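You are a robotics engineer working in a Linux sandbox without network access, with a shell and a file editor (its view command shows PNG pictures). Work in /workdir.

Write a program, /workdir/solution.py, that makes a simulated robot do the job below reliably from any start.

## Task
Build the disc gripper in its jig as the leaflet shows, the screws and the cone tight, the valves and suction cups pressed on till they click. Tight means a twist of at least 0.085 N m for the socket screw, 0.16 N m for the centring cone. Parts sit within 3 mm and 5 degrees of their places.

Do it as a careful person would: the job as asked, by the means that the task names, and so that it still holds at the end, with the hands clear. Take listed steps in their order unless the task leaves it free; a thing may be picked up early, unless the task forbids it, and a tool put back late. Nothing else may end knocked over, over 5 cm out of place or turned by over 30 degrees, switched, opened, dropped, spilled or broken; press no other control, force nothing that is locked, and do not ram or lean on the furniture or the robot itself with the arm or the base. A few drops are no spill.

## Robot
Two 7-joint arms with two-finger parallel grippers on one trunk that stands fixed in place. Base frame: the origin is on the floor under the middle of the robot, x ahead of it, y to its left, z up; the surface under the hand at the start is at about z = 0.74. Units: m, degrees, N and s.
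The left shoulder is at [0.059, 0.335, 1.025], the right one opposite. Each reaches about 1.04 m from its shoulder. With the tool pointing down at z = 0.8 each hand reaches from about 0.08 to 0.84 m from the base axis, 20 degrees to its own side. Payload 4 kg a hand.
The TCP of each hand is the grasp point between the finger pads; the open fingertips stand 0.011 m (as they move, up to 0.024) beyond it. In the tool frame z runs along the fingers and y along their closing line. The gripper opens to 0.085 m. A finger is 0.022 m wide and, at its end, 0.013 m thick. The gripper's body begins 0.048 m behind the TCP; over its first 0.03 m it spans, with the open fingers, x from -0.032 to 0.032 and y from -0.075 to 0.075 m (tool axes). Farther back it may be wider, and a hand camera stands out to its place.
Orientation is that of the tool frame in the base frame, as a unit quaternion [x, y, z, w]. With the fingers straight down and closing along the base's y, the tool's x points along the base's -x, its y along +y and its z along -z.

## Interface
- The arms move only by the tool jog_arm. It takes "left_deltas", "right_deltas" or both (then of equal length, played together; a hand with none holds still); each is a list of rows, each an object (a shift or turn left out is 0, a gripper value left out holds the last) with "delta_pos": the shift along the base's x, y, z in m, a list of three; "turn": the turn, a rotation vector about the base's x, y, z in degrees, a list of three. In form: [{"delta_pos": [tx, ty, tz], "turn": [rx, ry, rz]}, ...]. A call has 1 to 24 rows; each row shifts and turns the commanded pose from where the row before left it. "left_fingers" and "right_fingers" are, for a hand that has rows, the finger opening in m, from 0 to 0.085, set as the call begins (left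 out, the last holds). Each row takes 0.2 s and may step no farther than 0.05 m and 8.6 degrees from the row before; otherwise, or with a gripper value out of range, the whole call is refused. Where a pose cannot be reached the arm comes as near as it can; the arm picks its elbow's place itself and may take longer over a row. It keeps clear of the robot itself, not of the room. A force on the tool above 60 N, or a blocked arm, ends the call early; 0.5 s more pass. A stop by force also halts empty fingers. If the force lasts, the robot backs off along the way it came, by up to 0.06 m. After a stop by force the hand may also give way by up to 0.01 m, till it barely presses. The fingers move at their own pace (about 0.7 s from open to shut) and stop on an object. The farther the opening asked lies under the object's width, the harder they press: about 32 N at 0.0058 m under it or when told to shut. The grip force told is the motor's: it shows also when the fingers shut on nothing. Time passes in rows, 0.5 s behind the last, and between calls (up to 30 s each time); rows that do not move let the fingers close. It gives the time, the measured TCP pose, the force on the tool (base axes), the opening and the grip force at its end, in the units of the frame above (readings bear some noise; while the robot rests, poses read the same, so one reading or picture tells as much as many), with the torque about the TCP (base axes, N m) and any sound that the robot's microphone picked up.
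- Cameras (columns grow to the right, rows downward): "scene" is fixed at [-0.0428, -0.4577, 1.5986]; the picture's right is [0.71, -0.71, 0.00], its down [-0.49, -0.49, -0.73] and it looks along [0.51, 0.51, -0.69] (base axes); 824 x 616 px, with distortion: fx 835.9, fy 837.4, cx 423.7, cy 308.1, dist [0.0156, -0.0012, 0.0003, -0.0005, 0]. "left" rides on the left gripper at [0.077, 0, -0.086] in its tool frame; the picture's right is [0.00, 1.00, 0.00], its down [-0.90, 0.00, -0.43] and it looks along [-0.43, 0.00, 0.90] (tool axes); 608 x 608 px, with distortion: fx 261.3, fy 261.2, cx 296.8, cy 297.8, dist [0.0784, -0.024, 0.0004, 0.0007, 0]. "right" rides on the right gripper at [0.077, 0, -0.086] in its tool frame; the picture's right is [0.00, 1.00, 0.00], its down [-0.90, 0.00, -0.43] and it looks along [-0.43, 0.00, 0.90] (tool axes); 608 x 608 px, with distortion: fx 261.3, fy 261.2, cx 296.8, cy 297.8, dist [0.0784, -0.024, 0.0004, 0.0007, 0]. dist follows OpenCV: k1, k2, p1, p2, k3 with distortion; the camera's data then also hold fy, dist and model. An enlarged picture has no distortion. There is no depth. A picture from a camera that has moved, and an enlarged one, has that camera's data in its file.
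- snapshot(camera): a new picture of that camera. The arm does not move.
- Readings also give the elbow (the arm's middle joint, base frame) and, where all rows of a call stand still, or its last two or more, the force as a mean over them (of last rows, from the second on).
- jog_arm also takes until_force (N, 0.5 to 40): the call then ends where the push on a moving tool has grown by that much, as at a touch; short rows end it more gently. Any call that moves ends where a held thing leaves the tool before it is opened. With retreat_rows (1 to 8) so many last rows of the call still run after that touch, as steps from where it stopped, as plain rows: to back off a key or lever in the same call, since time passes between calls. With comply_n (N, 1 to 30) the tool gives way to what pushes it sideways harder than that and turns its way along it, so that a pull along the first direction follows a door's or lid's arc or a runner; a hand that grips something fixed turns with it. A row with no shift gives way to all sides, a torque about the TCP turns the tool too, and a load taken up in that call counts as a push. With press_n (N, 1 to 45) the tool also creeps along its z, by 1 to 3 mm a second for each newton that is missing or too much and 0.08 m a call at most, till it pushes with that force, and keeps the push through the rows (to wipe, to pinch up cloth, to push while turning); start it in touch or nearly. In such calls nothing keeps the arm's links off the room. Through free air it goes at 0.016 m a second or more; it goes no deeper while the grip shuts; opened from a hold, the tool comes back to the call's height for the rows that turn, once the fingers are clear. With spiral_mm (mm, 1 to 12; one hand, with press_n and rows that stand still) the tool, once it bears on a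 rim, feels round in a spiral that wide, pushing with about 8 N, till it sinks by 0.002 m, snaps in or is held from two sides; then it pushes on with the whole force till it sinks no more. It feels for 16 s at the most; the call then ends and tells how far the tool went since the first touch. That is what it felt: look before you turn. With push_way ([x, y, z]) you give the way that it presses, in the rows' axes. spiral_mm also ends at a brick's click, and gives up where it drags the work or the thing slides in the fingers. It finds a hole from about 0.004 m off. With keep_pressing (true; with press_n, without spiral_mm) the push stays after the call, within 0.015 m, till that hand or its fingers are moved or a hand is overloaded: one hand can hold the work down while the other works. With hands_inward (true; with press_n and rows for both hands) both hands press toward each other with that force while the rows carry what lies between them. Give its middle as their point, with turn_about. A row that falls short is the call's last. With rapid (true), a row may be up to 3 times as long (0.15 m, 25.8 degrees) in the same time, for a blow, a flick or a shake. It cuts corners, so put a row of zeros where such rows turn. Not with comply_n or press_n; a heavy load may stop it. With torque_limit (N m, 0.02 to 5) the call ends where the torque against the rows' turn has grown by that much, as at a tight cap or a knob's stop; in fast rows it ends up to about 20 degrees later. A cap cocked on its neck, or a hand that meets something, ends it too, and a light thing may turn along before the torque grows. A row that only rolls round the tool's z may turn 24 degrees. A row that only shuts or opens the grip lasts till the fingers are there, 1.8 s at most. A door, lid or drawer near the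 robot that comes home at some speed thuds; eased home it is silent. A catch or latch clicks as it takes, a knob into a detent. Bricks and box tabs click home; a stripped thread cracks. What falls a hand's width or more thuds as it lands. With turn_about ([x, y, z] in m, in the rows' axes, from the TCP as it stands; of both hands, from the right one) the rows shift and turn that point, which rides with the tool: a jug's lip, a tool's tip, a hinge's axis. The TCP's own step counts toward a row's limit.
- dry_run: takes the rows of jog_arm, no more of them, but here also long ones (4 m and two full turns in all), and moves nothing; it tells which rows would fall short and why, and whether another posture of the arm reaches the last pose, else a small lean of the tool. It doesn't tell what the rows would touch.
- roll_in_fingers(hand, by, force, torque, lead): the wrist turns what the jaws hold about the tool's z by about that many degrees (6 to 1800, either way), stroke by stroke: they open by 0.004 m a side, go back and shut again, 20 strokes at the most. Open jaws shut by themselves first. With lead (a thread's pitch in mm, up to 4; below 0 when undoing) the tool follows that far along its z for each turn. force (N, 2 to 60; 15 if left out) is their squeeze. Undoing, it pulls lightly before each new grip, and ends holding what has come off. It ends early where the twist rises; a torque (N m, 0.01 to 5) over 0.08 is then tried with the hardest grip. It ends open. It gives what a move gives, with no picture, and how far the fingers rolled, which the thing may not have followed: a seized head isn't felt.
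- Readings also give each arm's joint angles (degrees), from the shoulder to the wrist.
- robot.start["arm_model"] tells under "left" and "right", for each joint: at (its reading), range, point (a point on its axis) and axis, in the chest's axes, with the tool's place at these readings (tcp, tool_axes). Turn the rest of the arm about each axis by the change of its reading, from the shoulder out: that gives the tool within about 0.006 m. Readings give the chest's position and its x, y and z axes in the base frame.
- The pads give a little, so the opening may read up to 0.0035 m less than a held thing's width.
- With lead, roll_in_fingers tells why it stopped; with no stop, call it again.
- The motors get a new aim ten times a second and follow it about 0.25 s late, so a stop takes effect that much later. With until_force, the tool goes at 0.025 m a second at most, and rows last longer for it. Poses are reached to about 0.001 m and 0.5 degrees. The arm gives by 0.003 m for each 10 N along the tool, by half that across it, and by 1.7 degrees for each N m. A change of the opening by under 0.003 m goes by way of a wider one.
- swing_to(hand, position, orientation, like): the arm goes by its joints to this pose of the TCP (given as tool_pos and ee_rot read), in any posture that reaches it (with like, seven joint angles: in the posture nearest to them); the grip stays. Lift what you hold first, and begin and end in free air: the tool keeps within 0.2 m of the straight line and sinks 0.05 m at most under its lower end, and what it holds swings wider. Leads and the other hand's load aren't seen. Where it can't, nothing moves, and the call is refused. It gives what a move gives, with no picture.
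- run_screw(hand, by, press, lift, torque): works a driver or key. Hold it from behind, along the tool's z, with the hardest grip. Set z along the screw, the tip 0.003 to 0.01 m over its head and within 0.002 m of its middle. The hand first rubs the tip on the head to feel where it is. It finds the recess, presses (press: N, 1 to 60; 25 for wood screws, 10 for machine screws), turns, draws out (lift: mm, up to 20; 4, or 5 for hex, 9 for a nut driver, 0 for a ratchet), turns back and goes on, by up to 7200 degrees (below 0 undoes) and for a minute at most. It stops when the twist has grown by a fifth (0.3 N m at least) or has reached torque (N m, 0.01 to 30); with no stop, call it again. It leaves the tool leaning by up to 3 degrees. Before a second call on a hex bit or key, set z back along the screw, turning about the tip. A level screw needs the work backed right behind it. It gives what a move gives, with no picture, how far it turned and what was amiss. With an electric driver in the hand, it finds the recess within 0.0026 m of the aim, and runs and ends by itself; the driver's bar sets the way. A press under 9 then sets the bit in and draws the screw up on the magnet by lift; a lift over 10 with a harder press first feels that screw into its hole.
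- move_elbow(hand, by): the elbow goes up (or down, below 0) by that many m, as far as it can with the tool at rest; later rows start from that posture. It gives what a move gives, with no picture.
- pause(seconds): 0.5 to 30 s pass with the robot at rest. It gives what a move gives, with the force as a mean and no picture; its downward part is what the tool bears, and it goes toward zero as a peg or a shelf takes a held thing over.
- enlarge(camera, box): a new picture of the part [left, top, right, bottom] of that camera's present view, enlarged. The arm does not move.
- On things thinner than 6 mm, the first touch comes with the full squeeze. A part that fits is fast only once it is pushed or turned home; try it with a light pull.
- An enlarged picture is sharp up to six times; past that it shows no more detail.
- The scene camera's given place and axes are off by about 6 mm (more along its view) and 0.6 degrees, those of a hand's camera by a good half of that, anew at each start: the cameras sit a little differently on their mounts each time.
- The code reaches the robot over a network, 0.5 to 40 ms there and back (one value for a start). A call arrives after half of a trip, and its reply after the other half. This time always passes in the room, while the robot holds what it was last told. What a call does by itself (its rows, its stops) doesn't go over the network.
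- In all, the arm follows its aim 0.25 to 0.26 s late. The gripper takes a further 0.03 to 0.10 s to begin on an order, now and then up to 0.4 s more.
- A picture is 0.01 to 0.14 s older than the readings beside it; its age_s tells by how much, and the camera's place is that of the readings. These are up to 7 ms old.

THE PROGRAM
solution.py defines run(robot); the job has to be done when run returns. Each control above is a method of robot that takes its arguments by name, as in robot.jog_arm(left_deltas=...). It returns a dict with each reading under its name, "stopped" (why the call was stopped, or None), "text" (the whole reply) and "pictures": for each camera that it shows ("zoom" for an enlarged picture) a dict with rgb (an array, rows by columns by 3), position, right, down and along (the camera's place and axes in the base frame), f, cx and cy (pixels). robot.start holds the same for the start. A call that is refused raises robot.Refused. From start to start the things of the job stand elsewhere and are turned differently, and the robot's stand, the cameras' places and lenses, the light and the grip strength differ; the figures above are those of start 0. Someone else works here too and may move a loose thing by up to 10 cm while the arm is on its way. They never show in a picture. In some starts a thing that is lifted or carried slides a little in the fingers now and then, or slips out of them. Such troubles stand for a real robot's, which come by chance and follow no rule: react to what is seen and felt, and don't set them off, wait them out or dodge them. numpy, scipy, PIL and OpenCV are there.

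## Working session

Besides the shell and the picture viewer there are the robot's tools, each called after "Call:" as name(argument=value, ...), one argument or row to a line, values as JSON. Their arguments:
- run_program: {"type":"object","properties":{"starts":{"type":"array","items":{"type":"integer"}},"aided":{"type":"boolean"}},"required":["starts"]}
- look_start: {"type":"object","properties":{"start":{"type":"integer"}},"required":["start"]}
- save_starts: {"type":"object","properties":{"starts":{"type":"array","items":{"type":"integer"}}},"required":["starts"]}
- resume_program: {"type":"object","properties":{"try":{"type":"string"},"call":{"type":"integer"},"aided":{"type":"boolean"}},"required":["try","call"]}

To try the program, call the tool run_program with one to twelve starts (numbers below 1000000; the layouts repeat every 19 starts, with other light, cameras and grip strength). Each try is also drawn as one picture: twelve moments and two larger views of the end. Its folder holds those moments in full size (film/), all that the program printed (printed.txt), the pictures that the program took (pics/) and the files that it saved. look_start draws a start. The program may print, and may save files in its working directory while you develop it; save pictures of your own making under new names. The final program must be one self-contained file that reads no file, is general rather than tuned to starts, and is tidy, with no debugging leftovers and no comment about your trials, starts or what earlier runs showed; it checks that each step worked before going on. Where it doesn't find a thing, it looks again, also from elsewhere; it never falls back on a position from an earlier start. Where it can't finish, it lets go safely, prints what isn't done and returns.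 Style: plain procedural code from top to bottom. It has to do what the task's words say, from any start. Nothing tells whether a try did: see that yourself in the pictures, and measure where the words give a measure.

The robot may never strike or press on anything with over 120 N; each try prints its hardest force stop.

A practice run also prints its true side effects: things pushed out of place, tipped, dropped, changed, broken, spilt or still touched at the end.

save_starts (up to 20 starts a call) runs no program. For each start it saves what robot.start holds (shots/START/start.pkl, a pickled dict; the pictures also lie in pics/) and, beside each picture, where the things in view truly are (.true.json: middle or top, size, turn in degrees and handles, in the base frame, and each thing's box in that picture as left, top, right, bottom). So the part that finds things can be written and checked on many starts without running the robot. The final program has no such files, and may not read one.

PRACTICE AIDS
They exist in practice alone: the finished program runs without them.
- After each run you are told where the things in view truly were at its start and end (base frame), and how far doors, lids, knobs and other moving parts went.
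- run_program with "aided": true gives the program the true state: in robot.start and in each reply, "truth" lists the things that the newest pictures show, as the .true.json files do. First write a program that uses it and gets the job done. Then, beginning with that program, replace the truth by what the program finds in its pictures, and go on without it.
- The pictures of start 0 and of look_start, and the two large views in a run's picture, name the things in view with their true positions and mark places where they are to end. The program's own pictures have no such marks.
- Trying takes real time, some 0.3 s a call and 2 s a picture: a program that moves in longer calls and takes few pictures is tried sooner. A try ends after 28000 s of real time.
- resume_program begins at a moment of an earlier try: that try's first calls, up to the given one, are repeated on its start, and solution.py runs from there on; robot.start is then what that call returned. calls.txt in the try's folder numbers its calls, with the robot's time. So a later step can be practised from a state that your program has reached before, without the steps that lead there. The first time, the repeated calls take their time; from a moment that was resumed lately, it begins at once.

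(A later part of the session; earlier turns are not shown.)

```bash
cd /workdir && cat p_plan.py p_scan.py
```

```text
# ---------------------------------------------------------------- keeping clear of things

def fingertip(opening):
    """How far the fingertips stand beyond the TCP."""
    return (24 - 13 * (min(opening, 0.085) / 0.085) ** 2.8) * MM


def hand_boxes(opening):
    """The hand as boxes that reach up without end: x from, x to, half the width, lowest z (tool frame)."""
    half = opening / MM / 2
    return MM * np.array([(-11, 11, half + 13, fingertip(opening) / MM), (-11, 11, half + 17, 0),
                          (-20, 20, half + 33, -16), (-20, 20, 77, -34), (-32, 32, 77, -46), (-57, 101, 22, -76),
                          (-38, 38, 77, -76), (-57, 84, 48, -135)])


def hand_shapes(opening):
    """The hand as a drawing, for what it hides from its camera."""
    half = opening / MM / 2
    sides = [(22, half, half + 7, -16, fingertip(opening) / MM), (22, half + 7, half + 18, -40, fingertip(opening) / MM - 7),
             (36, half + 8, half + 36, -45, -14), (40, 0.5 * half + 2, 77, -100, -32)]
    return [prism(oblong(40, 80), -100, -46)] + [
        prism(oblong(size, outer - inner, (0, side * (inner + outer) / 2)), bottom, top)
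        for size, inner, outer, bottom, top in sides for side in (-1, 1)]


def surface_points(thing):
    shapes = [{**shape, "edges": "top"} if "corners" in shape else shape for shape in thing.kind.drawing]
    return transform(thing.pose, edges_of(shapes, np.array([1.0, 0, 1000]), 5.0)[0] * MM)


def obstacles(job, *left_out):
    held = [hand.part for hand in job.hands]
    things = [thing for thing in job.things if not any(thing is other for other in (*left_out, *held))]
    return np.vstack([job.wall] + [surface_points(thing) for thing in things])


def clearance(points, pose, opening, part=None, grip=None):
    """The least distance from the hand, and the part in it, to the points."""
    local = transform(inverse(pose), points[np.abs(points[:, :2] - pose[:2, 3]).max(1) < 0.25])
    boxes = hand_boxes(opening)
    if part is not None:
        radius = part.kind.radius
        boxes = np.vstack([boxes, (grip[0, 3] - radius, grip[0, 3] + radius, radius, grip[2, 3])])
    x, y, z = local.T[:, :, None]
    gaps = np.stack([np.maximum(boxes[:, 0] - x, x - boxes[:, 1]), np.abs(y) - boxes[:, 2], z - boxes[:, 3]])
    return (np.linalg.norm(np.maximum(gaps, 0), axis=0) + np.minimum(gaps.max(0), 0)).min(initial=0.05)


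def in_sight(points, pose, point):
    """Whether the camera of a hand in this pose has a free view of the point."""
    line = transform(pose, CAMERA_MOUNT[:3, 3]) - point
    along = (points - point) @ unit(line)
    aside = np.linalg.norm(points - point - along[:, None] * unit(line), axis=1)
    return not np.any((along > 0.03) & (along < np.linalg.norm(line)) & (aside < 0.013))


def within_reach(hand, *poses):
    return all(stretch(hand, pose) < ARM_LENGTH and abs(wrist_roll(hand, pose)) < 152 for pose in poses)


def at_height(pose, z):
    return shifted(pose, UP * (z - pose[2, 3]))


def drawn_in(hand, pose, x_limit):
    """The pose, brought toward the shoulder till it is within reach and no farther ahead than x_limit."""
    inward = unit((hand.shoulder - pose[:3, 3]) * [1, 1, 0]) * 0.005
    for _ in range(60):
        if stretch(hand, pose) > ARM_LENGTH or pose[0, 3] > x_limit:
            pose = shifted(pose, inward)
    return pose


def route(job, hand, target, opening):
    """Corners of a low path to the target that passes over all that stands on the bench."""
    points = obstacles(job)
    below = max(fingertip(0), hand.grip[2, 3] if hand.part else 0)
    lowest = TABLE + 0.06 + below
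    best = (-np.inf, None)
    for height in lowest + np.arange(0, 0.2, 0.012):
        for x_limit in (np.inf, job.wall[:, 0].min(initial=9) - 0.13):
            ends = [at_height(pose, max(height, pose[2, 3])) for pose in (hand.pose, target)]
            corners = [drawn_in(hand, ends[0], np.inf), drawn_in(hand, ends[0], x_limit),
                       drawn_in(hand, ends[1], x_limit), drawn_in(hand, ends[1], np.inf)]
            room = np.inf
            for start, end in zip(corners, corners[1:]):
                count = int(np.linalg.norm(end[:3, 3] - start[:3, 3]) / 0.02
                            + abs(tool_yaw(hand, end) - tool_yaw(hand, start)) / 12) + 2
                for pose in poses_between(hand, start, end, np.linspace(0, 1, count)):
                    room = min(room, clearance(points, pose, opening, hand.part, hand.grip))
            if room > best[0] + 0.002:
                best = (room, corners + [target])
            if best[0] > 0.012:
                return best[1]
    return best[1]


def restore_posture(job, hand):
    """Brings an arm whose elbow has strayed back to its usual posture, in free air."""
    move(job, hand, at_height(drawn_in(hand, at_height(hand.pose, 1.02), 0.45), 1.02))
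    pose = tool_pose([0.42, 0.3 * hand.sign, 1.05], 30 * hand.sign)
    usual = [-5, 20, -30, 95, 10, 70, 120] if hand.side == "left" else [-30, 25, -55, 95, 22, 72, 150]
    command(job, hand, "swing_to", hand=hand.side, position=pose[:3, 3].tolist(),
            orientation=Rotation.from_matrix(pose[:3, :3]).as_quat().tolist(), like=usual)


def travel(job, hand, target, fingers=None):
    """Takes the hand to the target, after the other hand has made room."""
    for other in job.hands:
        if other is not hand and np.linalg.norm(other.pose[:3, 3] - parked(other)[:3, 3]) > 0.02 \
                and np.abs(parked(hand) - target).max() > 1e-6:
            travel(job, other, parked(other))
    for _ in range(2):
        opening = hand.opening if fingers is None else max(hand.opening, fingers)
        corners = route(job, hand, target, opening)
        if fingers is not None and clearance(obstacles(job), hand.pose, opening) < 0.005:
            move(job, hand, corners[0], rest=0)
        move(job, hand, *corners, fingers=fingers, step=0.025 if hand.part else 0.04)
        miss = difference(hand.pose, target)
        if np.linalg.norm(miss[:3]) < 0.006 and np.linalg.norm(miss[3:]) < 1.5:
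            return
        restore_posture(job, hand)
    raise Trouble(f"the {hand.side} arm does not reach {target[:3, 3].round(3)}")


def parked(hand):
    return tool_pose([0.33, 0.47 * hand.sign, 0.98], 75 * hand.sign)


# ---------------------------------------------------------------- finding the things on the bench

CELL = 2.5 * MM
BENCH = np.stack(np.meshgrid(np.arange(0.2, 1.0, CELL), np.arange(-0.75, 0.75, CELL), [TABLE], indexing="ij"), -1)[:, :, 0]


@dataclass(eq=False)
class Thing:
    kind: SimpleNamespace
    pose: np.ndarray
    mounted: bool = False
    home: np.ndarray = None


def named(job, name):
    return [thing for thing in job.things if thing.kind.name == name]


def missing(job):
    return [name for name, kind in KINDS.items() if len(named(job, name)) < kind.count]


def grown(cells, margin):
    size = 2 * int(round(margin / CELL)) + 1
    return cv2.dilate(cells.astype(np.uint8), cv2.getStructuringElement(cv2.MORPH_ELLIPSE, (size, size))) > 0


def colours_on_bench(view):
    """The bench's cells that the view shows, those where it shows the green mat, and the others by their tint."""
    pixels = project(view, BENCH).astype(np.float32)
    shown = in_picture(view, pixels) & (pixels[..., 1] < view["centre"][1] - 0.02 * view["f"])
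    flat = cv2.remap(cv2.GaussianBlur(view["rgb"], (0, 0), 1.2), pixels[..., 0], pixels[..., 1], cv2.INTER_LINEAR)
    red, green, blue = np.moveaxis(np.log(flat + 6.0), -1, 0)
    greenness, warmth = green - (red + blue) / 2, red - blue
    mat = shown & (greenness > 0.09) & (warmth < 0.4)
    if mat.any():
        warmth = warmth - np.median(warmth[mat])
        mat = shown & (greenness > 0.58 * np.median(greenness[mat])) & (np.abs(warmth) < 0.35)
    grey = np.hypot(2 * greenness, warmth - 0.05) < 0.42
    tint = np.select([grey, warmth < 0, greenness < -0.16 * warmth], ["grey", "blue", "red"], "orange")
    return shown, mat, {name: shown & ~mat & (tint == name) for name in ("grey", "blue", "red", "orange")}


def slices_of(shape):
    """Level outlines (mm) that together fill a solid."""
    if "profile" in shape:
        radii, heights = shape["profile"].T
        levels = np.linspace(heights[0], heights.max(), int(np.ptp(heights) / 3) + 2)
        outlines = [shape["at"] + spokes(np.interp(z, np.maximum.accumulate(heights), radii), 0, 16) for z in levels]
    else:
        levels = np.linspace(shape["bottom"], shape["top"], int((shape["top"] - shape["bottom"]) / 5) + 2)
        outlines = [shape["corners"]] * len(levels)
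    return [np.c_[outline, np.full(len(outline), z)] for outline, z in zip(outlines, levels)]


def shadow_of(kind, pose, view):
    """The cells of the bench that a thing hides from the camera."""
    cells = np.zeros(BENCH.shape[:2], np.uint8)
    for outline in [outline for shape in kind.drawing if "stencil" in shape for outline in slices_of(shape)]:
        spots = (ray_to_height(view, project(view, transform(pose, outline * MM)), TABLE) - BENCH[0, 0]) / CELL
        cv2.fillPoly(cells, [np.round(spots[:, 1::-1] * 16).astype(np.int32)], 1, shift=4)
    return cells > 0


def blobs_of(cells):
    """The patches that are no smaller than the smallest part."""
    labels, count = ndimage.label(ndimage.binary_opening(ndimage.binary_fill_holes(cells), np.ones((2, 2))))
    return [labels == label for label in np.flatnonzero(np.bincount(labels.ravel())[1:] >= 10) + 1]


def fit_blob(view, kind, blob):
    """Fits a standing thing of this kind to the patch. Gives its pose and by how much it passes as a match."""
    middle = BENCH[blob].mean(0)
    shadow = shadow_of(kind, upright(middle), view)
    if not 0.45 < blob.sum() / shadow.sum() < 2.2:
        return None, -1
    guesses = []
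    for yaw in range(0, kind.repeat or 1, 6):
        if yaw % 12 == 0:
            offset = middle - BENCH[shadow_of(kind, upright(middle, yaw), view)].mean(0)
        guesses.append(upright(middle + offset, yaw))
    pose = search(view, kind.drawing, guesses, 0.003 + 0.25 * kind.radius)
    pose, share = refine(view, kind.drawing, pose, [0.003, 0.003, 1e-5, 0.01, 0.01, 3 if kind.repeat else 0.01])
    shadow = shadow_of(kind, pose, view)
    overlap = (shadow & blob).sum() / (shadow | blob).sum()
    return pose, min(share - 0.5 * kind.match, overlap - 0.45)


def take_stock(job, view):
    """Brings the list of things up to date with a view from above. Gives the middles of patches that it cuts."""
    shown, mat, tints = colours_on_bench(view)
    known = np.zeros_like(mat)
    for thing in list(job.things):
        shadow = shadow_of(thing.kind, thing.pose, view)
        if not thing.mounted and thing.home is None and (shadow & mat).sum() > 0.6 * shadow.sum():
            job.things.remove(thing)
        else:
            known |= grown(shadow, 0.005)
    rim = grown(~shown, CELL)
    on_mat = np.zeros(known.shape, np.uint8)
    if mat.any():
        cv2.fillConvexPoly(on_mat, cv2.convexHull(np.argwhere(mat)[:, ::-1].astype(np.int32)), 1)
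    blobs = [(blob, tint) for tint, cells in tints.items() for blob in blobs_of(cells & ~known)]
    cut = []
    for blob, tint in sorted(blobs, key=lambda pair: -pair[0].sum()):
        blob &= ~known
        if blob.sum() < 10 or on_mat[blob].mean() < 0.7:
            continue
        if (blob & rim).any():
            cut.append(BENCH[blob].mean(0))
            continue
        fits = [(*fit_blob(view, kind, blob), kind) for kind in KINDS.values() if kind.tint == tint and kind.name != "screw"]
        pose, margin, kind = max(fits, key=lambda fit: fit[1])
        if margin > 0:
            found = [Thing(kind, pose, kind.name in ("jig", "rack"))]
            if kind.name == "rack":
                found += [Thing(KINDS[name], pose @ home, home=home) for name, home in IN_RACK]
            for thing in found:
                job.things.append(thing)
                known |= grown(shadow_of(thing.kind, thing.pose, view), 0.005)
    job.ground |= mat | (known & shown)
    return cut


def lookout(hand, spot):
    """The pose from which the hand's camera looks down on the spot, as steeply as its reach allows."""
    outward = unit(np.cross(UP, hand.shoulder - spot))
    for lean in range(0, 40, 2):
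        pose = pose_of(spot, rotation(outward * lean)) @ tool_pose([-0.07, 0, 0.355], 180 * hand.sign)
        if stretch(hand, pose) < ARM_LENGTH - 0.03:
            break
    return pose


def scan(job, place):
    spot = np.array([np.clip(place[0], 0.38, 0.78), np.clip(place[1], -0.6, 0.6), TABLE])
    hand = job.hands[0 if spot[1] >= 0 else 1]
    travel(job, hand, lookout(hand, spot))
    return take_stock(job, enlarged(job, hand, (159, 13, 435, 289)))


def places_on_bench(xs, ys):
    """A grid of places, the left hand's first, in the order of a short path."""
    return [(x, y) for row, y in enumerate(ys) for x in xs[::(-1) ** row]]


def look_round(job, places, thorough=False):
    """Scans the places, and then what their views cut, till nothing is missing."""
    cut = []
    for place in places:
        if thorough or missing(job):
            cut += scan(job, place)
    while cut and missing(job):
        place = cut.pop(0)
        if not job.ground[tuple(np.round((place - BENCH[0, 0])[:2] / CELL).astype(int))]:
            scan(job, place)
            cut = [other for other in cut if np.linalg.norm(other - place) > 0.06]


def look_in_rack(job, rack):
    """Looks whether a missing screw or key stands in its place in the rack."""
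    for name, home in IN_RACK:
        thing = Thing(KINDS[name], rack.pose @ home, home=home)
        if name in missing(job) and not any(other.home is home for other in job.things):
            hand = job.hands[0 if thing.pose[1, 3] >= 0 else 1]
            travel(job, hand, lookout(hand, thing.pose[:3, 3] * [1, 1, 0] + UP * TABLE))
            if measure(job, hand, thing):
                job.things.append(thing)


def look_again(job):
    """Searches for what is missing, first where it was last seen, then all over the bench from other viewpoints."""
    for rack in named(job, "rack"):
        look_in_rack(job, rack)
    look_round(job, job.last_seen[:2] + np.vstack([(0, 0), spokes(0.13, 45)]))
    look_round(job, places_on_bench((0.4, 0.56, 0.76), (0.6, 0.37, 0.12, -0.12, -0.37, -0.6)))
    if missing(job):
        raise GiveUp("these are not found: " + ", ".join(missing(job)))


def far_wall(ground):
    """Points on whatever closes off the bench's far side, such as the leaflet, which leans away."""
    closed = ndimage.binary_opening(~ground & (BENCH[..., 0] > 0.55), np.ones((16, 3)))
    starts = np.where(closed, BENCH[..., 0], 2).min(0) + 2 * ~(ground & (BENCH[..., 0] < 0.6)).any(0)
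    starts = ndimage.minimum_filter1d(ndimage.median_filter(starts, 41), 13)
    feet = [(x, y) for x, y in zip(starts[::5], BENCH[0, ::5, 1]) if x < 0.87 and abs(y) < 0.6]
    return np.array([(x + 0.3 * z, y, TABLE + z) for x, y in feet for z in np.arange(0, 0.28, 0.015)]).reshape(-1, 3)


def survey(job):
    look_round(job, places_on_bench((0.42, 0.7), (0.5, 0.25, 0.0, -0.25, -0.5)), thorough=True)
    look_again(job)
    job.wall = far_wall(job.ground)
```

```bash
cd /workdir && head -c 29000 p_job.py
```

```text
# ---------------------------------------------------------------- seeing a thing from close by

def middle_of(thing):
    return transform(thing.pose, [0, 0, thing.kind.height - min(thing.kind.height / 2, 0.015)])


def shapes_round(job, thing):
    """What may hide parts of the thing: the fingers and its neighbours."""
    for hand in job.hands:
        if hand.part:
            hand.part.pose = hand.pose @ hand.grip
    near = [(other.kind.drawing, other.pose) for other in job.things if other is not thing
            and np.linalg.norm(other.pose[:2, 3] - thing.pose[:2, 3]) < thing.kind.radius + other.kind.radius + 0.06]
    return near + [(hand_shapes(hand.opening), hand.pose) for hand in job.hands
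                   if np.linalg.norm(hand.pose[:2, 3] - thing.pose[:2, 3]) < 0.15]


def measure(job, hand, thing, reach=0.006, turn=4):
    """Looks at a standing thing and corrects its pose. Tells whether it was seen."""
    kind = thing.kind
    view = view_of(job, hand, middle_of(thing), np.hypot(kind.radius, min(kind.height, 0.05) / 3) + reach + 0.003)
    others = shapes_round(job, thing)
    turns = np.arange(-turn, turn + 0.1, 2) if kind.repeat else [0]
    guesses = [nudged(thing.pose, np.array([0, 0, z, 0, 0, yaw])) for yaw in turns for z in (-1.2 * MM, 1.2 * MM)]
    pose = search(view, kind.drawing, guesses, reach, others)
    pose, share = refine(view, kind.drawing, pose, [0.002, 0.002, 0.002, 0.2, 0.2, 2 if kind.repeat else 0.01], others)
    if kind.radius < 0.015 or kind.name == "key":
        sight = middle_of(thing) - view["pose"][:3, 3]
        pose = shifted(pose, sight * (thing.pose[2, 3] - pose[2, 3]) / sight[2])
    if share >= kind.match:
        thing.pose = pose
    return share >= kind.match


def measure_grip(job, hand):
    """Looks at the part in the hand and corrects how it sits there. Tells whether it was seen.

    The picture tells little of a small part's distance, so such a part is taken to have slid along its own axis.
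    """
    kind = hand.part.kind
    if kind.name == "key":
        return see_handle(job, hand)
    view = view_of(job, hand, transform(hand.pose @ hand.grip, [0, 0, kind.height / 2 - 0.002]),
                   np.hypot(kind.radius, kind.height / 3) + 0.01)
    view["pose"] = hand.mount
    others = [(hand_shapes(hand.opening - MM), np.eye(4))]
    guesses = [hand.grip @ pose_of(-UP * slide * MM) for slide in range(-2, 18, 2)]
    grip = search(view, kind.drawing, guesses, 0.003, others, level=False)
    grip, share = refine_from_round(view, kind.drawing, grip, 0.0006,
                                    [0.002, 0.002, 0.002, 1, 2, 3 if kind.repeat else 0.01], others)
    if kind.radius < 0.015:
        middle = transform(grip, [0, 0, kind.height / 2])
        sight, across = middle - hand.mount[:3, 3], np.cross(hand.grip[:3, 2], [0, 1, 0])
        grip = shifted(grip, sight * ((transform(hand.grip, [0, 0, kind.height / 2]) - middle) @ across) / (sight @ across))
    if share >= kind.match:
        hand.grip = grip
    return share >= kind.match


def see_handle(job, hand):
    """Finds how the key hangs in the fingers, from the outline of its yellow handle. Tells whether it was seen."""
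    view = view_of(job, hand, transform(hand.pose, [0.002, 0, 0.005]), 0.052)
    view["pose"] = hand.mount
    red, green, blue = np.moveaxis(cv2.GaussianBlur(view["rgb"].astype(np.float32), (0, 0), 1.5), -1, 0)
    yellow = (green - blue > 0.125 * (red + green + blue + 30)) & (green > 0.5 * red) & (green < red)
    labels, _ = ndimage.label(ndimage.binary_opening(yellow, iterations=3))
    pixels = np.argwhere((labels > 0) & (np.bincount(labels.ravel())[labels] > 2500))[:, ::-1]
    if not len(pixels):
        return False
    ways, side = spokes(1.0, 0, 36).T, np.sign(hand.grip[0, 1])
    outline = (pixels @ ways).max(0)

    def grip_of(x, z, swivel):
        turn = rotation([0, swivel, 0]) @ np.array([[0, side, 0], [side, 0, 0], [0, 0, -1]])
        return pose_of([x * MM, 0, z * MM], turn) @ pose_of(-UP * KEY_LENGTH)

    def misfit(values):
        drawn = project(view, transform(grip_of(*values), HANDLE["hull"] * MM))
        return np.r_[(drawn @ ways).max(0) - outline, values / [2, 30, 10]]

    fit = least_squares(misfit, np.zeros(3), loss="soft_l1")
    seen = np.median(np.abs(fit.fun)) < 4
    if seen:
        hand.grip = grip_of(*fit.x)
    return seen


# ---------------------------------------------------------------- choosing a grip

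def open_width(kind, margin=0.013):
    return min(kind.width + margin, 0.083)


def grasps(kind, pose, lean):
    """Tool poses in which a hand may hold a part that stands in this pose, leaning about its closing line."""
    pinch = transform(pose, [0, 0, kind.hold - 0.014 + (0.0015 if lean else 0)])
    first, step = {"plate": (0, 90), "key": (90, 180)}.get(kind.name, (0, 15))
    return [tool_pose(pinch, yaw_of(pose) + yaw) @ pose_of(turn=rotation([0, lean, 0])) @ pose_of([0, 0, -0.014])
            for yaw in range(first, 360, step)]


def viewpoint(kind, release):
    """Where the hand stops on its way to the release, to see both its part and the seat."""
    height = max(kind.gap, 0.055) if kind.back else kind.gap
    return shifted(release, UP * height - unit(release[:3, 0] * [1, 1, 0]) * kind.back)


def best_release(hand, kind, grip, target, points):
    """The room and the tool pose in which the hand can best set its part on the target."""
    best = (-np.inf, -np.inf, None)
    points = points[np.linalg.norm(points[:, :2] - target[:2, 3], axis=1) > min(kind.radius, 0.03) + 0.001]
    for yaw in range(0, 360, kind.repeat or 15):
        pose = target @ upright([0, 0, 0], yaw) @ inverse(grip)
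        if within_reach(hand, pose, viewpoint(kind, pose)):
            room = clearance(points, pose, open_width(kind, 0.008))
            worth = min(room, 0.004) + 0.1 * min(room, 0.015) - 3e-6 * abs(abs(wrist_roll(hand, pose)) - 100)
            best = max(best, (worth, room, pose), key=lambda option: option[0])
    return best[1:]


def plan(job, parts, targets, leans):
    """The part, hand, grasp and target that leave the most room at both ends, with the least lean."""
    options = []
    ends = obstacles(job, *parts)
    for lean in leans:
        for part, hand in product(parts, job.hands):
            points, releases = obstacles(job, part), {}
            for grasp in grasps(part.kind, part.pose, lean):
                hover = shifted(grasp, UP * HOVER)
                if not (within_reach(hand, grasp, hover) and in_sight(points, hover, middle_of(part))):
                    continue
                room = clearance(points, grasp, open_width(part.kind))
                for index, target in enumerate(targets):
                    if part.kind.repeat or index not in releases:
                        releases[index] = best_release(hand, part.kind, inverse(grasp) @ part.pose, target, ends)
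                    end_room, release = releases[index]
                    if release is None:
                        continue
                    worth = (min(room, 0.003) + min(end_room, 0.003) + 0.2 * min(room, 0.012) + 0.1 * min(end_room, 0.012)
                             - 1e-4 * abs(lean) - 3e-6 * abs(tool_yaw(hand, release) - tool_yaw(hand, grasp))
                             - 0.03 * sum(max(0, stretch(hand, pose) - 0.67) for pose in (grasp, release)))
                    options.append(SimpleNamespace(worth=worth, room=room, end_room=end_room, part=part, hand=hand,
                                                   grasp=grasp))
        if any(min(option.room, option.end_room) > 0.002 for option in options):
            break
    return max(options, key=lambda option: option.worth, default=None)


def free_spot(job, part):
    """A place on the bench, well clear of other things, that both hands reach."""
    room = ndimage.distance_transform_edt(job.ground) * CELL
    for point in obstacles(job, part)[::10]:
        room = np.minimum(room + 0.0, np.linalg.norm(BENCH[..., :2] - point[:2], axis=-1))
    far = np.max([np.linalg.norm(BENCH[..., :2] - hand.shoulder[:2], axis=-1) for hand in job.hands], 0)
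    worth = np.minimum(room, part.kind.radius + 0.06) - 0.3 * np.maximum(far - 0.62, 0) - 0.01 * far
    return upright(BENCH[np.unravel_index(worth.argmax(), worth.shape)])


# ---------------------------------------------------------------- picking up and setting in

def pick(job, hand, part, grasp):
    kind = part.kind
    grip = inverse(grasp) @ upright(part.pose[:3, 3], yaw_of(part.pose))
    travel(job, hand, shifted(grasp, UP * HOVER), open_width(kind))
    if not measure(job, hand, part):
        raise lost(job, part, "is not where it was")
    grasp = upright(part.pose[:3, 3], yaw_of(part.pose)) @ inverse(grip)
    move(job, hand, at_height(grasp, hand.pose[2, 3]), rest=0)
    if move(job, hand, grasp, until_force=6, rest=0):
        raise lost(job, part, "is in the way of the fingers")
    if not kind.repeat:
        lean = np.radians(180 - lean_of(grasp))
        gap = (grasp[2, 3] - part.pose[2, 3] - fingertip(hand.opening) * np.cos(lean) - 0.009 * np.sin(lean)
               - (0.009 if kind.name == "screw" else 0))
        if move(job, hand, shifted(hand.pose, -UP * (gap + 0.004)), step=0.001, until_force=3):
            move(job, hand, shifted(hand.pose, UP * gap), rest=0)
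        else:
            move(job, hand, grasp, rest=0)
    if abs(set_fingers(job, hand, 0) - kind.width) > 0.004:
        set_fingers(job, hand, open_width(kind))
        raise lost(job, part, "is not between the fingers")
    hand.part, hand.grip = part, grip
    move(job, hand, shifted(hand.pose, UP * HOVER), step=0.012)


def line_up(job, hand, support, seats):
    """Brings the held part over one of the seats (poses in the support's frame), by what the camera shows of both.

    Gives that seat and the tool pose in which the part sits in it.
    """
    kind, points = hand.part.kind, obstacles(job)
    if kind.name == "key":
        see_handle(job, hand)
    options = [(*best_release(hand, kind, hand.grip, support.pose @ seat, points), seat) for seat in seats]
    _, release, seat = max(options, key=lambda option: option[0])
    if release is None:
        raise Trouble(f"the {kind.name} cannot reach its place in this grip")
    seated = inverse(support.pose) @ release @ hand.grip
    travel(job, hand, viewpoint(kind, release))
    if not measure_grip(job, hand):
        raise Trouble(f"the {kind.name} has shifted in the fingers")
    if kind.name == "key":
        see_tip(hand, view_of(job, hand, tip_of(hand), 0.02), 0.008)
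    if not measure(job, hand, support):
        raise Trouble(f"the {support.kind.name} is not seen")
    release = support.pose @ seated @ inverse(hand.grip)
    move(job, hand, at_height(release, hand.pose[2, 3]), shifted(release, UP * kind.gap), step=0.015, rest=0)
    return seat, release


def lower(job, hand, release):
    """Lowers the held part into its seat, feeling round for the opening if it bears on the rim."""
    kind = hand.part.kind
    move(job, hand, shifted(release, -UP * 0.004), step=0.002, until_force=4 if kind.radius < 0.02 else 8)
    if hand.pose[2, 3] - release[2, 3] > kind.entry or kind.name == "screw":
        move(job, hand, rest=3, press_n=8, spiral_mm=4, push_way=[0, 0, -1])
    if hand.pose[2, 3] - release[2, 3] > kind.entry:
        raise Trouble(f"the {kind.name} does not go in")


def let_go(job, hand, pose):
    """Leaves the held part standing in the pose and draws the hand back."""
    part, hand.part = hand.part, None
    part.pose = pose
    set_fingers(job, hand, max(hand.opening, open_width(part.kind, 0.008)))
    move(job, hand, shifted(hand.pose, UP * HOVER), step=0.015)
    return part


def put_down(job, hand):
    """Stands the held thing in its place in the rack, or else on a free spot of the bench."""
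    part = hand.part
    if part.home is not None:
        rack = named(job, "rack")[0]
        _, release = line_up(job, hand, rack, [part.home])
        lower(job, hand, release)
    else:
        _, release = best_release(hand, part.kind, hand.grip, free_spot(job, part), obstacles(job))
        if release is None:
            raise Trouble(f"there is no place to put the {part.kind.name} down")
        travel(job, hand, shifted(release, UP * 0.02))
        move(job, hand, shifted(release, -UP * 0.006), step=0.002, until_force=4)
    check_seated(job, hand, let_go(job, hand, release @ hand.grip))


def fetch(job, name, targets, leans=LEANS):
    """Gives a hand that holds a part of this kind in a grip that suits one of the targets.

    A part that no hand can take straight there is first put down where both reach it.
    """
    for hand in job.hands:
        if hand.part:
            return hand
    parts = [thing for thing in named(job, name) if not thing.mounted]
    choice = plan(job, parts, targets, leans)
    if (choice is None or choice.room < 0) and parts[0].home is None:
        detour = plan(job, parts, [free_spot(job, parts[0])], LEANS)
        if detour and detour.room > 0:
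            pick(job, detour.hand, detour.part, detour.grasp)
            put_down(job, detour.hand)
            choice = plan(job, parts, targets, leans)
    if choice is None:
        raise GiveUp(f"no hand can bring the {name} to its place")
    pick(job, choice.hand, choice.part, choice.grasp)
    return choice.hand


# ---------------------------------------------------------------- the key

def tip_of(hand):
    return transform(hand.pose, hand.grip[:3, 3])


def hold_tip_at(hand, tip):
    """Notes where the key's tip is in the tool frame. The key swivels about the middle of its handle."""
    axis = unit(np.array([0, 0, tip[2] - KEY_LENGTH]) - tip)
    hand.grip = pose_of(tip, rotation(np.degrees(np.cross(hand.grip[:3, 2], axis))) @ hand.grip[:3, :3])


def see_tip(hand, view, reach):
    """Corrects the place of the key's tip in the hand, across the fingers. Tells whether it was seen."""
    first = search(view, KEY_TIP, [hand.pose @ pose_of(hand.grip[:3, 3])], reach)
    seen, share = refine_from_round(view, KEY_TIP, first, 0.0013, [0.001, 0.001, 1e-5, 0.3, 0.3, 0.3])
    if share >= 0.6:
        hold_tip_at(hand, transform(inverse(hand.pose), seen[:3, 3]))
    return share >= 0.6


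def key_at(hand, tip, yaw):
    """The tool pose that has the key upright with its tip at the point; at full stretch it leans toward the shoulder."""
    turn = rotation([0, 0, yaw]) @ DOWN @ rotation(np.degrees(np.cross(hand.grip[:3, 2], -UP)))
    inward = unit(np.cross(UP, hand.shoulder - tip))
    for lean in np.arange(0, 8, 0.25):
        pose = pose_of(tip, rotation(inward * lean) @ turn) @ pose_of(-hand.grip[:3, 3])
        if stretch(hand, shifted(pose, UP * 0.01)) < ARM_LENGTH:
            break
    return pose


def yaw_for(hand, point, roll):
    """The tool's yaw that has the wrist at this roll over the point."""
    return roll + bearing(hand, point) + 160 * hand.sign


def gauge_key(job, hand, plate, screw):
    """Sets the key's tip lightly on a bare place of the plate beside the screw, to learn where it is in the hand.

    Tells whether the key sits well enough to work with.
    """
    if not see_handle(job, hand) or hand.grip[2, 3] > 0.115 or abs(hand.grip[0, 3]) > 0.012:
        return False
    outward = unit(transform(inverse(plate.pose), screw.pose[:3, 3]) * [1, 1, 0])
    place = rotation([0, 0, 45]) @ outward * 0.029 + UP * 0.008
    yaw = yaw_for(hand, plate.pose[:3, 3], 120)
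    travel(job, hand, key_at(hand, transform(plate.pose, place) + UP * 0.035, yaw))
    if not measure(job, hand, plate):
        raise Trouble("the plate is not seen")
    if not see_tip(hand, view_of(job, hand, tip_of(hand), 0.025), 0.015):
        return False
    move(job, hand, key_at(hand, transform(plate.pose, place) + UP * 0.02, yaw), step=0.006, rest=0)
    if not move(job, hand, key_at(hand, transform(plate.pose, place) - UP * 0.012, yaw), step=0.002, until_force=4):
        raise Trouble("the key's tip touches nothing")
    measure(job, hand, plate)
    sight = tip_of(hand) - transform(hand.pose, hand.mount[:3, 3])
    tip = tip_of(hand) + sight * (transform(plate.pose, place)[2] - tip_of(hand)[2]) / sight[2]
    hold_tip_at(hand, transform(inverse(hand.pose), tip))
    move(job, hand, key_at(hand, tip + UP * 0.02, yaw), step=0.01, rest=0)
    return True


def head_of(screw):
    return transform(screw.pose, [0, 0, 0.0219])


def recess_yaw(view, head):
    """The direction of a corner of the recess, from how far its dark reaches out along the rim that faces the camera."""
    sight = head - view["pose"][:3, 3]
    angles = np.arctan2(sight[1], sight[0]) + np.radians(np.arange(-90, 90, 2))
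    rays = np.stack([np.cos(angles), np.sin(angles), 0 * angles], 1)
    pixels = project(view, head + MM * (rays[:, None] * np.linspace(2.4, 3.1, 8)[:, None] - 0.5 * UP)).astype(np.float32)
    dark = -np.log(cv2.remap(view["rgb"], pixels[..., 0], pixels[..., 1], cv2.INTER_LINEAR).mean(2) + 8).mean(1)
    dark -= ndimage.uniform_filter1d(dark, 30)
    return np.degrees(np.angle((dark * np.hanning(len(dark)) * np.exp(6j * angles)).sum())) / 6


def see_head(view, screw):
    """Corrects the screw's place and turn from a picture of its head."""
    pose = search(view, SCREW_HEAD, [screw.pose], 0.004)
    pose, _ = refine_from_round(view, SCREW_HEAD, pose, 0.0007, [0.001, 0.001, 1e-5, 0.01, 0.01, 0.01])
    pose = upright(pose[:3, 3], recess_yaw(view, transform(pose, [0, 0, 0.0219])))
    pose, share = refine_from_round(view, SCREW_HEAD + HEXAGON, pose, 0.0003, [0.001, 0.001, 1e-5, 0.01, 0.01, 1])
    if share < 0.4:
        raise Trouble("the screw's head is not seen")
    screw.pose = upright(pose[:3, 3], recess_yaw(view, transform(pose, [0, 0, 0.0219])))


def aim_key(job, hand, screw):
    """Looks at key and recess. Gives the tool's yaw in which they are alike, with the wrist wound back."""
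    first = yaw_for(hand, head_of(screw), 130)
    for _ in range(3):
        yaw = first + wrap(yaw_of(screw.pose) + 30 - first, 60)
        move(job, hand, key_at(hand, head_of(screw) + UP * 0.004, yaw) @ pose_of([-0.008, 0, 0]), step=0.01, rest=2)
        touches = job.reply[hand.side + "_force"][2] > 3
        view, before = view_of(job, hand, head_of(screw), 0.02), tip_of(hand)
        if touches or not see_tip(hand, view, 0.006) or np.linalg.norm(tip_of(hand) - before) > 0.0015:
            raise Trouble("the key has shifted in the fingers")
        see_head(view, screw)
        twist = wrap(yaw_of(screw.pose) + 30 - yaw, 60)
        if abs(twist) < 12:
            break
    return yaw + twist


def engage(job, hand, screw):
    """Puts the key's tip into the screw's recess. How hard it then bears tells whether it went in."""
    for _ in range(5):
        yaw = aim_key(job, hand, screw)
        move(job, hand, key_at(hand, head_of(screw) + UP * 0.002, yaw), step=0.004)
        move(job, hand, shifted(hand.pose, -UP * (0.002 + RECESS + 2 * GIVE)), step=0.0015, rest=4)
        push = job.reply[hand.side + "_force"][2]
        if push < 6:
            screw.pose = shifted(screw.pose, UP * (push - 2) * GIVE / 2)
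            return
        move(job, hand, shifted(hand.pose, UP * 0.009), step=0.003, rest=0)
    raise Trouble("the key finds no recess")


def turn_key(job, hand, angle, **options):
    """Turns the key about its shaft and follows the thread. Tells whether the twist has stopped it."""
    tip, axis = tip_of(hand), (hand.pose @ hand.grip)[:3, 2]
    poses = [pose_of(tip + axis * LEAD * turn / 360, rotation(axis * turn)) @ pose_of(-tip) @ hand.pose
             for turn in np.linspace(0, angle, int(abs(angle) / 7.5) + 2)[1:]]
    return move(job, hand, *poses, **options)


def pull_up(job, hand):
    """Turns the key on by small steps. Tells whether the screw has come tight."""
    for _ in range(14):
        if wrist_roll(hand, hand.pose) > -165:
            turn_key(job, hand, -2.5, rest=3)
            if job.reply[hand.side + "_wrist_torque"][2] >= SCREW_TORQUE:
                return True
    return False


# ---------------------------------------------------------------- the steps of the leaflet

def check_seated(job, hand, part, support=None):
    """Makes sure that a part that was let go stands where it was put, if need be by a look from elsewhere."""
    place, slack = part.pose, {"key": 0.009, "screw": 0.003}.get(part.kind.name, 0.004)
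    for attempt in range(3):
        if attempt:
            yaw = tool_yaw(hand, hand.pose) - np.sign(wrist_roll(hand, hand.pose)) * 50
            travel(job, hand, drawn_in(hand, tool_pose(hand.pose[:3, 3] + UP * 0.015, yaw), np.inf))
            if support:
                seat = inverse(support.pose) @ place
                measure(job, hand, support)
                part.pose = place = support.pose @ seat
        if measure(job, hand, part) and (np.abs(difference(part.pose, place)[:3]) < [slack, slack, 0.003]).all():
            return
        part.pose = place
    raise lost(job, part, "does not stand where it was put")


def set_in(job, name, support, seats, fasten=None, leans=LEANS):
    """Sets one part of this kind into one of the seats, which is then taken off the list."""
    hand = fetch(job, name, [support.pose @ seat for seat in seats], leans)
    seat, release = line_up(job, hand, support, seats)
    pose = release @ hand.grip
    lower(job, hand, release)
    if fasten:
        fasten(job, hand)
    part = let_go(job, hand, pose)
    check_seated(job, hand, part, support)
    part.mounted = True
    seats[:] = [other for other in seats if other is not seat]


def press_home(job, hand):
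    """Presses the held part down, harder and harder, till it clicks."""
    for force in (12, 20, 30, 40):
        if "snap" not in job.reply["text"]:
            move(job, hand, rest=8, press_n=force, push_way=[0, 0, -1])
    if "snap" not in job.reply["text"]:
        raise Trouble(f"the {hand.part.kind.name} does not click home")


def spin_tight(job, hand):
    """Screws the held cone down with the fingers."""
    for _ in range(6):
        reply = command(job, hand, "roll_in_fingers", hand=hand.side, by=1800, force=15, torque=CONE_TORQUE, lead=1.0)
        if "torque" in (reply["stopped"] or ""):
            return
    let_go(job, hand, hand.pose @ hand.grip)
    raise GiveUp("the cone does not come tight")


def tighten(job, plate, screw):
    """Drives the screw down with the key, stroke by stroke, till it is tight."""
    hand = fetch(job, "key", [named(job, "key")[0].pose], (0,))
    if not gauge_key(job, hand, plate, screw):
        put_down(job, hand)
        raise Trouble("the key needs a fresh grip")
    for _ in range(14):
        engage(job, hand, screw)
        start = wrist_roll(hand, hand.pose)
        tight = turn_key(job, hand, -150 - start, torque_limit=0.1) and pull_up(job, hand)
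        turned = wrist_roll(hand, hand.pose) - start
        screw.pose = screw.pose @ upright(UP * LEAD * turned / 360, turned)
        screw.pose = at_height(screw.pose, max(screw.pose[2, 3], plate.pose[2, 3] - 0.0085))
        turn_key(job, hand, 4, rest=0)
        move(job, hand, shifted(hand.pose, UP * 0.01), step=0.003, rest=0)
        if tight:
            if screw.pose[2, 3] > plate.pose[2, 3] - 0.005:
                raise GiveUp("a screw has seized before its head is down")
            return
    raise Trouble("the screw does not come tight")


def empty_hands(job):
    for hand in job.hands:
        if hand.part:
            put_down(job, hand)


def lift_clear(job):
    for hand in job.hands:
        if hand.pose[2, 3] < 0.95:
            move(job, hand, shifted(hand.pose, UP * 0.02), drawn_in(hand, shifted(hand.pose, UP * HOVER), np.inf), step=0.012)


def insist(job, step, *arguments):
    """Runs a step. After a mishap it gets the hands clear, finds again what was lost, and runs the step again."""
    for attempt in range(10):
        try:
            if attempt:
                lift_clear(job)
                look_again(job)
            return step(job, *arguments)
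        except Trouble as trouble:
            print(f"Trying again, as {trouble}.")
    raise GiveUp("a step keeps failing")


def fill(job, name, support, places, height, fasten=None, leans=LEANS):
    seats = [upright(np.r_[place, height] * MM) for place in places]
    while seats:
        insist(job, set_in, name, named(job, support)[0], seats, fasten, leans)


def get_ready(job):
    for hand in job.hands:
        move(job, hand, parked(hand), fingers=0.03)
        calibrate(job, hand)
    survey(job)


def mount_screws(job):
    block, plate = named(job, "block")[0], named(job, "plate")[0]
    threads = transform(inverse(plate.pose) @ block.pose, [(-0.019, 0, 0), (0.019, 0, 0)])[:, :2] / MM
    fill(job, "screw", "plate", [min(spokes(19), key=lambda at: np.linalg.norm(at - thread)) for thread in threads], -1.7)
    for screw in named(job, "screw"):
        insist(job, tighten, plate, screw)
    insist(job, empty_hands)


def stand_down(job):
    """Puts down whatever a hand still holds, and parks both hands."""
    for hand in job.hands:
        for _ in range(3):
            try:
                lift_clear(job)
                if hand.part:
                    put_down(job, hand)
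                travel(job, hand, parked(hand))
                break
            except Trouble as trouble:
                print(f"While clearing the hands, {trouble}.")


STEPS = [
    ("find the parts", lambda job: insist(job, get_ready)),
    ("set the block into the jig", lambda job: insist(job, set_in, "block", named(job, "jig")[0], [upright(UP * 0.025, 90)])),
    ("set the plate on the block", lambda job: fill(job, "plate", "block", [(0, 0)], 38)),
    ("screw the plate down and put the key back", mount_screws),
    ("screw the cone on", lambda job: fill(job, "cone", "plate", [(0, 0)], 8, spin_tight, (0,))),
    ("press the valves on", lambda job: fill(job, "valve", "plate", NIPPLES, 8, press_home)),
    ("set the springs on the posts", lambda job: fill(job, "spring", "plate", POSTS, 8)),
    ("press the cups on", lambda job: fill(job, "cup", "plate", POSTS, 30, press_home))]


def run(robot):
    job = SimpleNamespace(robot=robot, reply=robot.start, things=[], wall=np.zeros((0, 3)),
                          ground=np.zeros(BENCH.shape[:2], bool), last_seen=np.array([0.55, 0, TABLE]),
                          hands=[new_hand(robot.start, side) for side in ("left", "right")])
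    for done, (_, step) in enumerate(STEPS):
        try:
            step(job)
        except GiveUp as reason:
            print(f"Stopped, as {reason}. Still to do: " + "; ".join(what for what, _ in STEPS[done:]) + ".")
            break
    stand_down(job)
```

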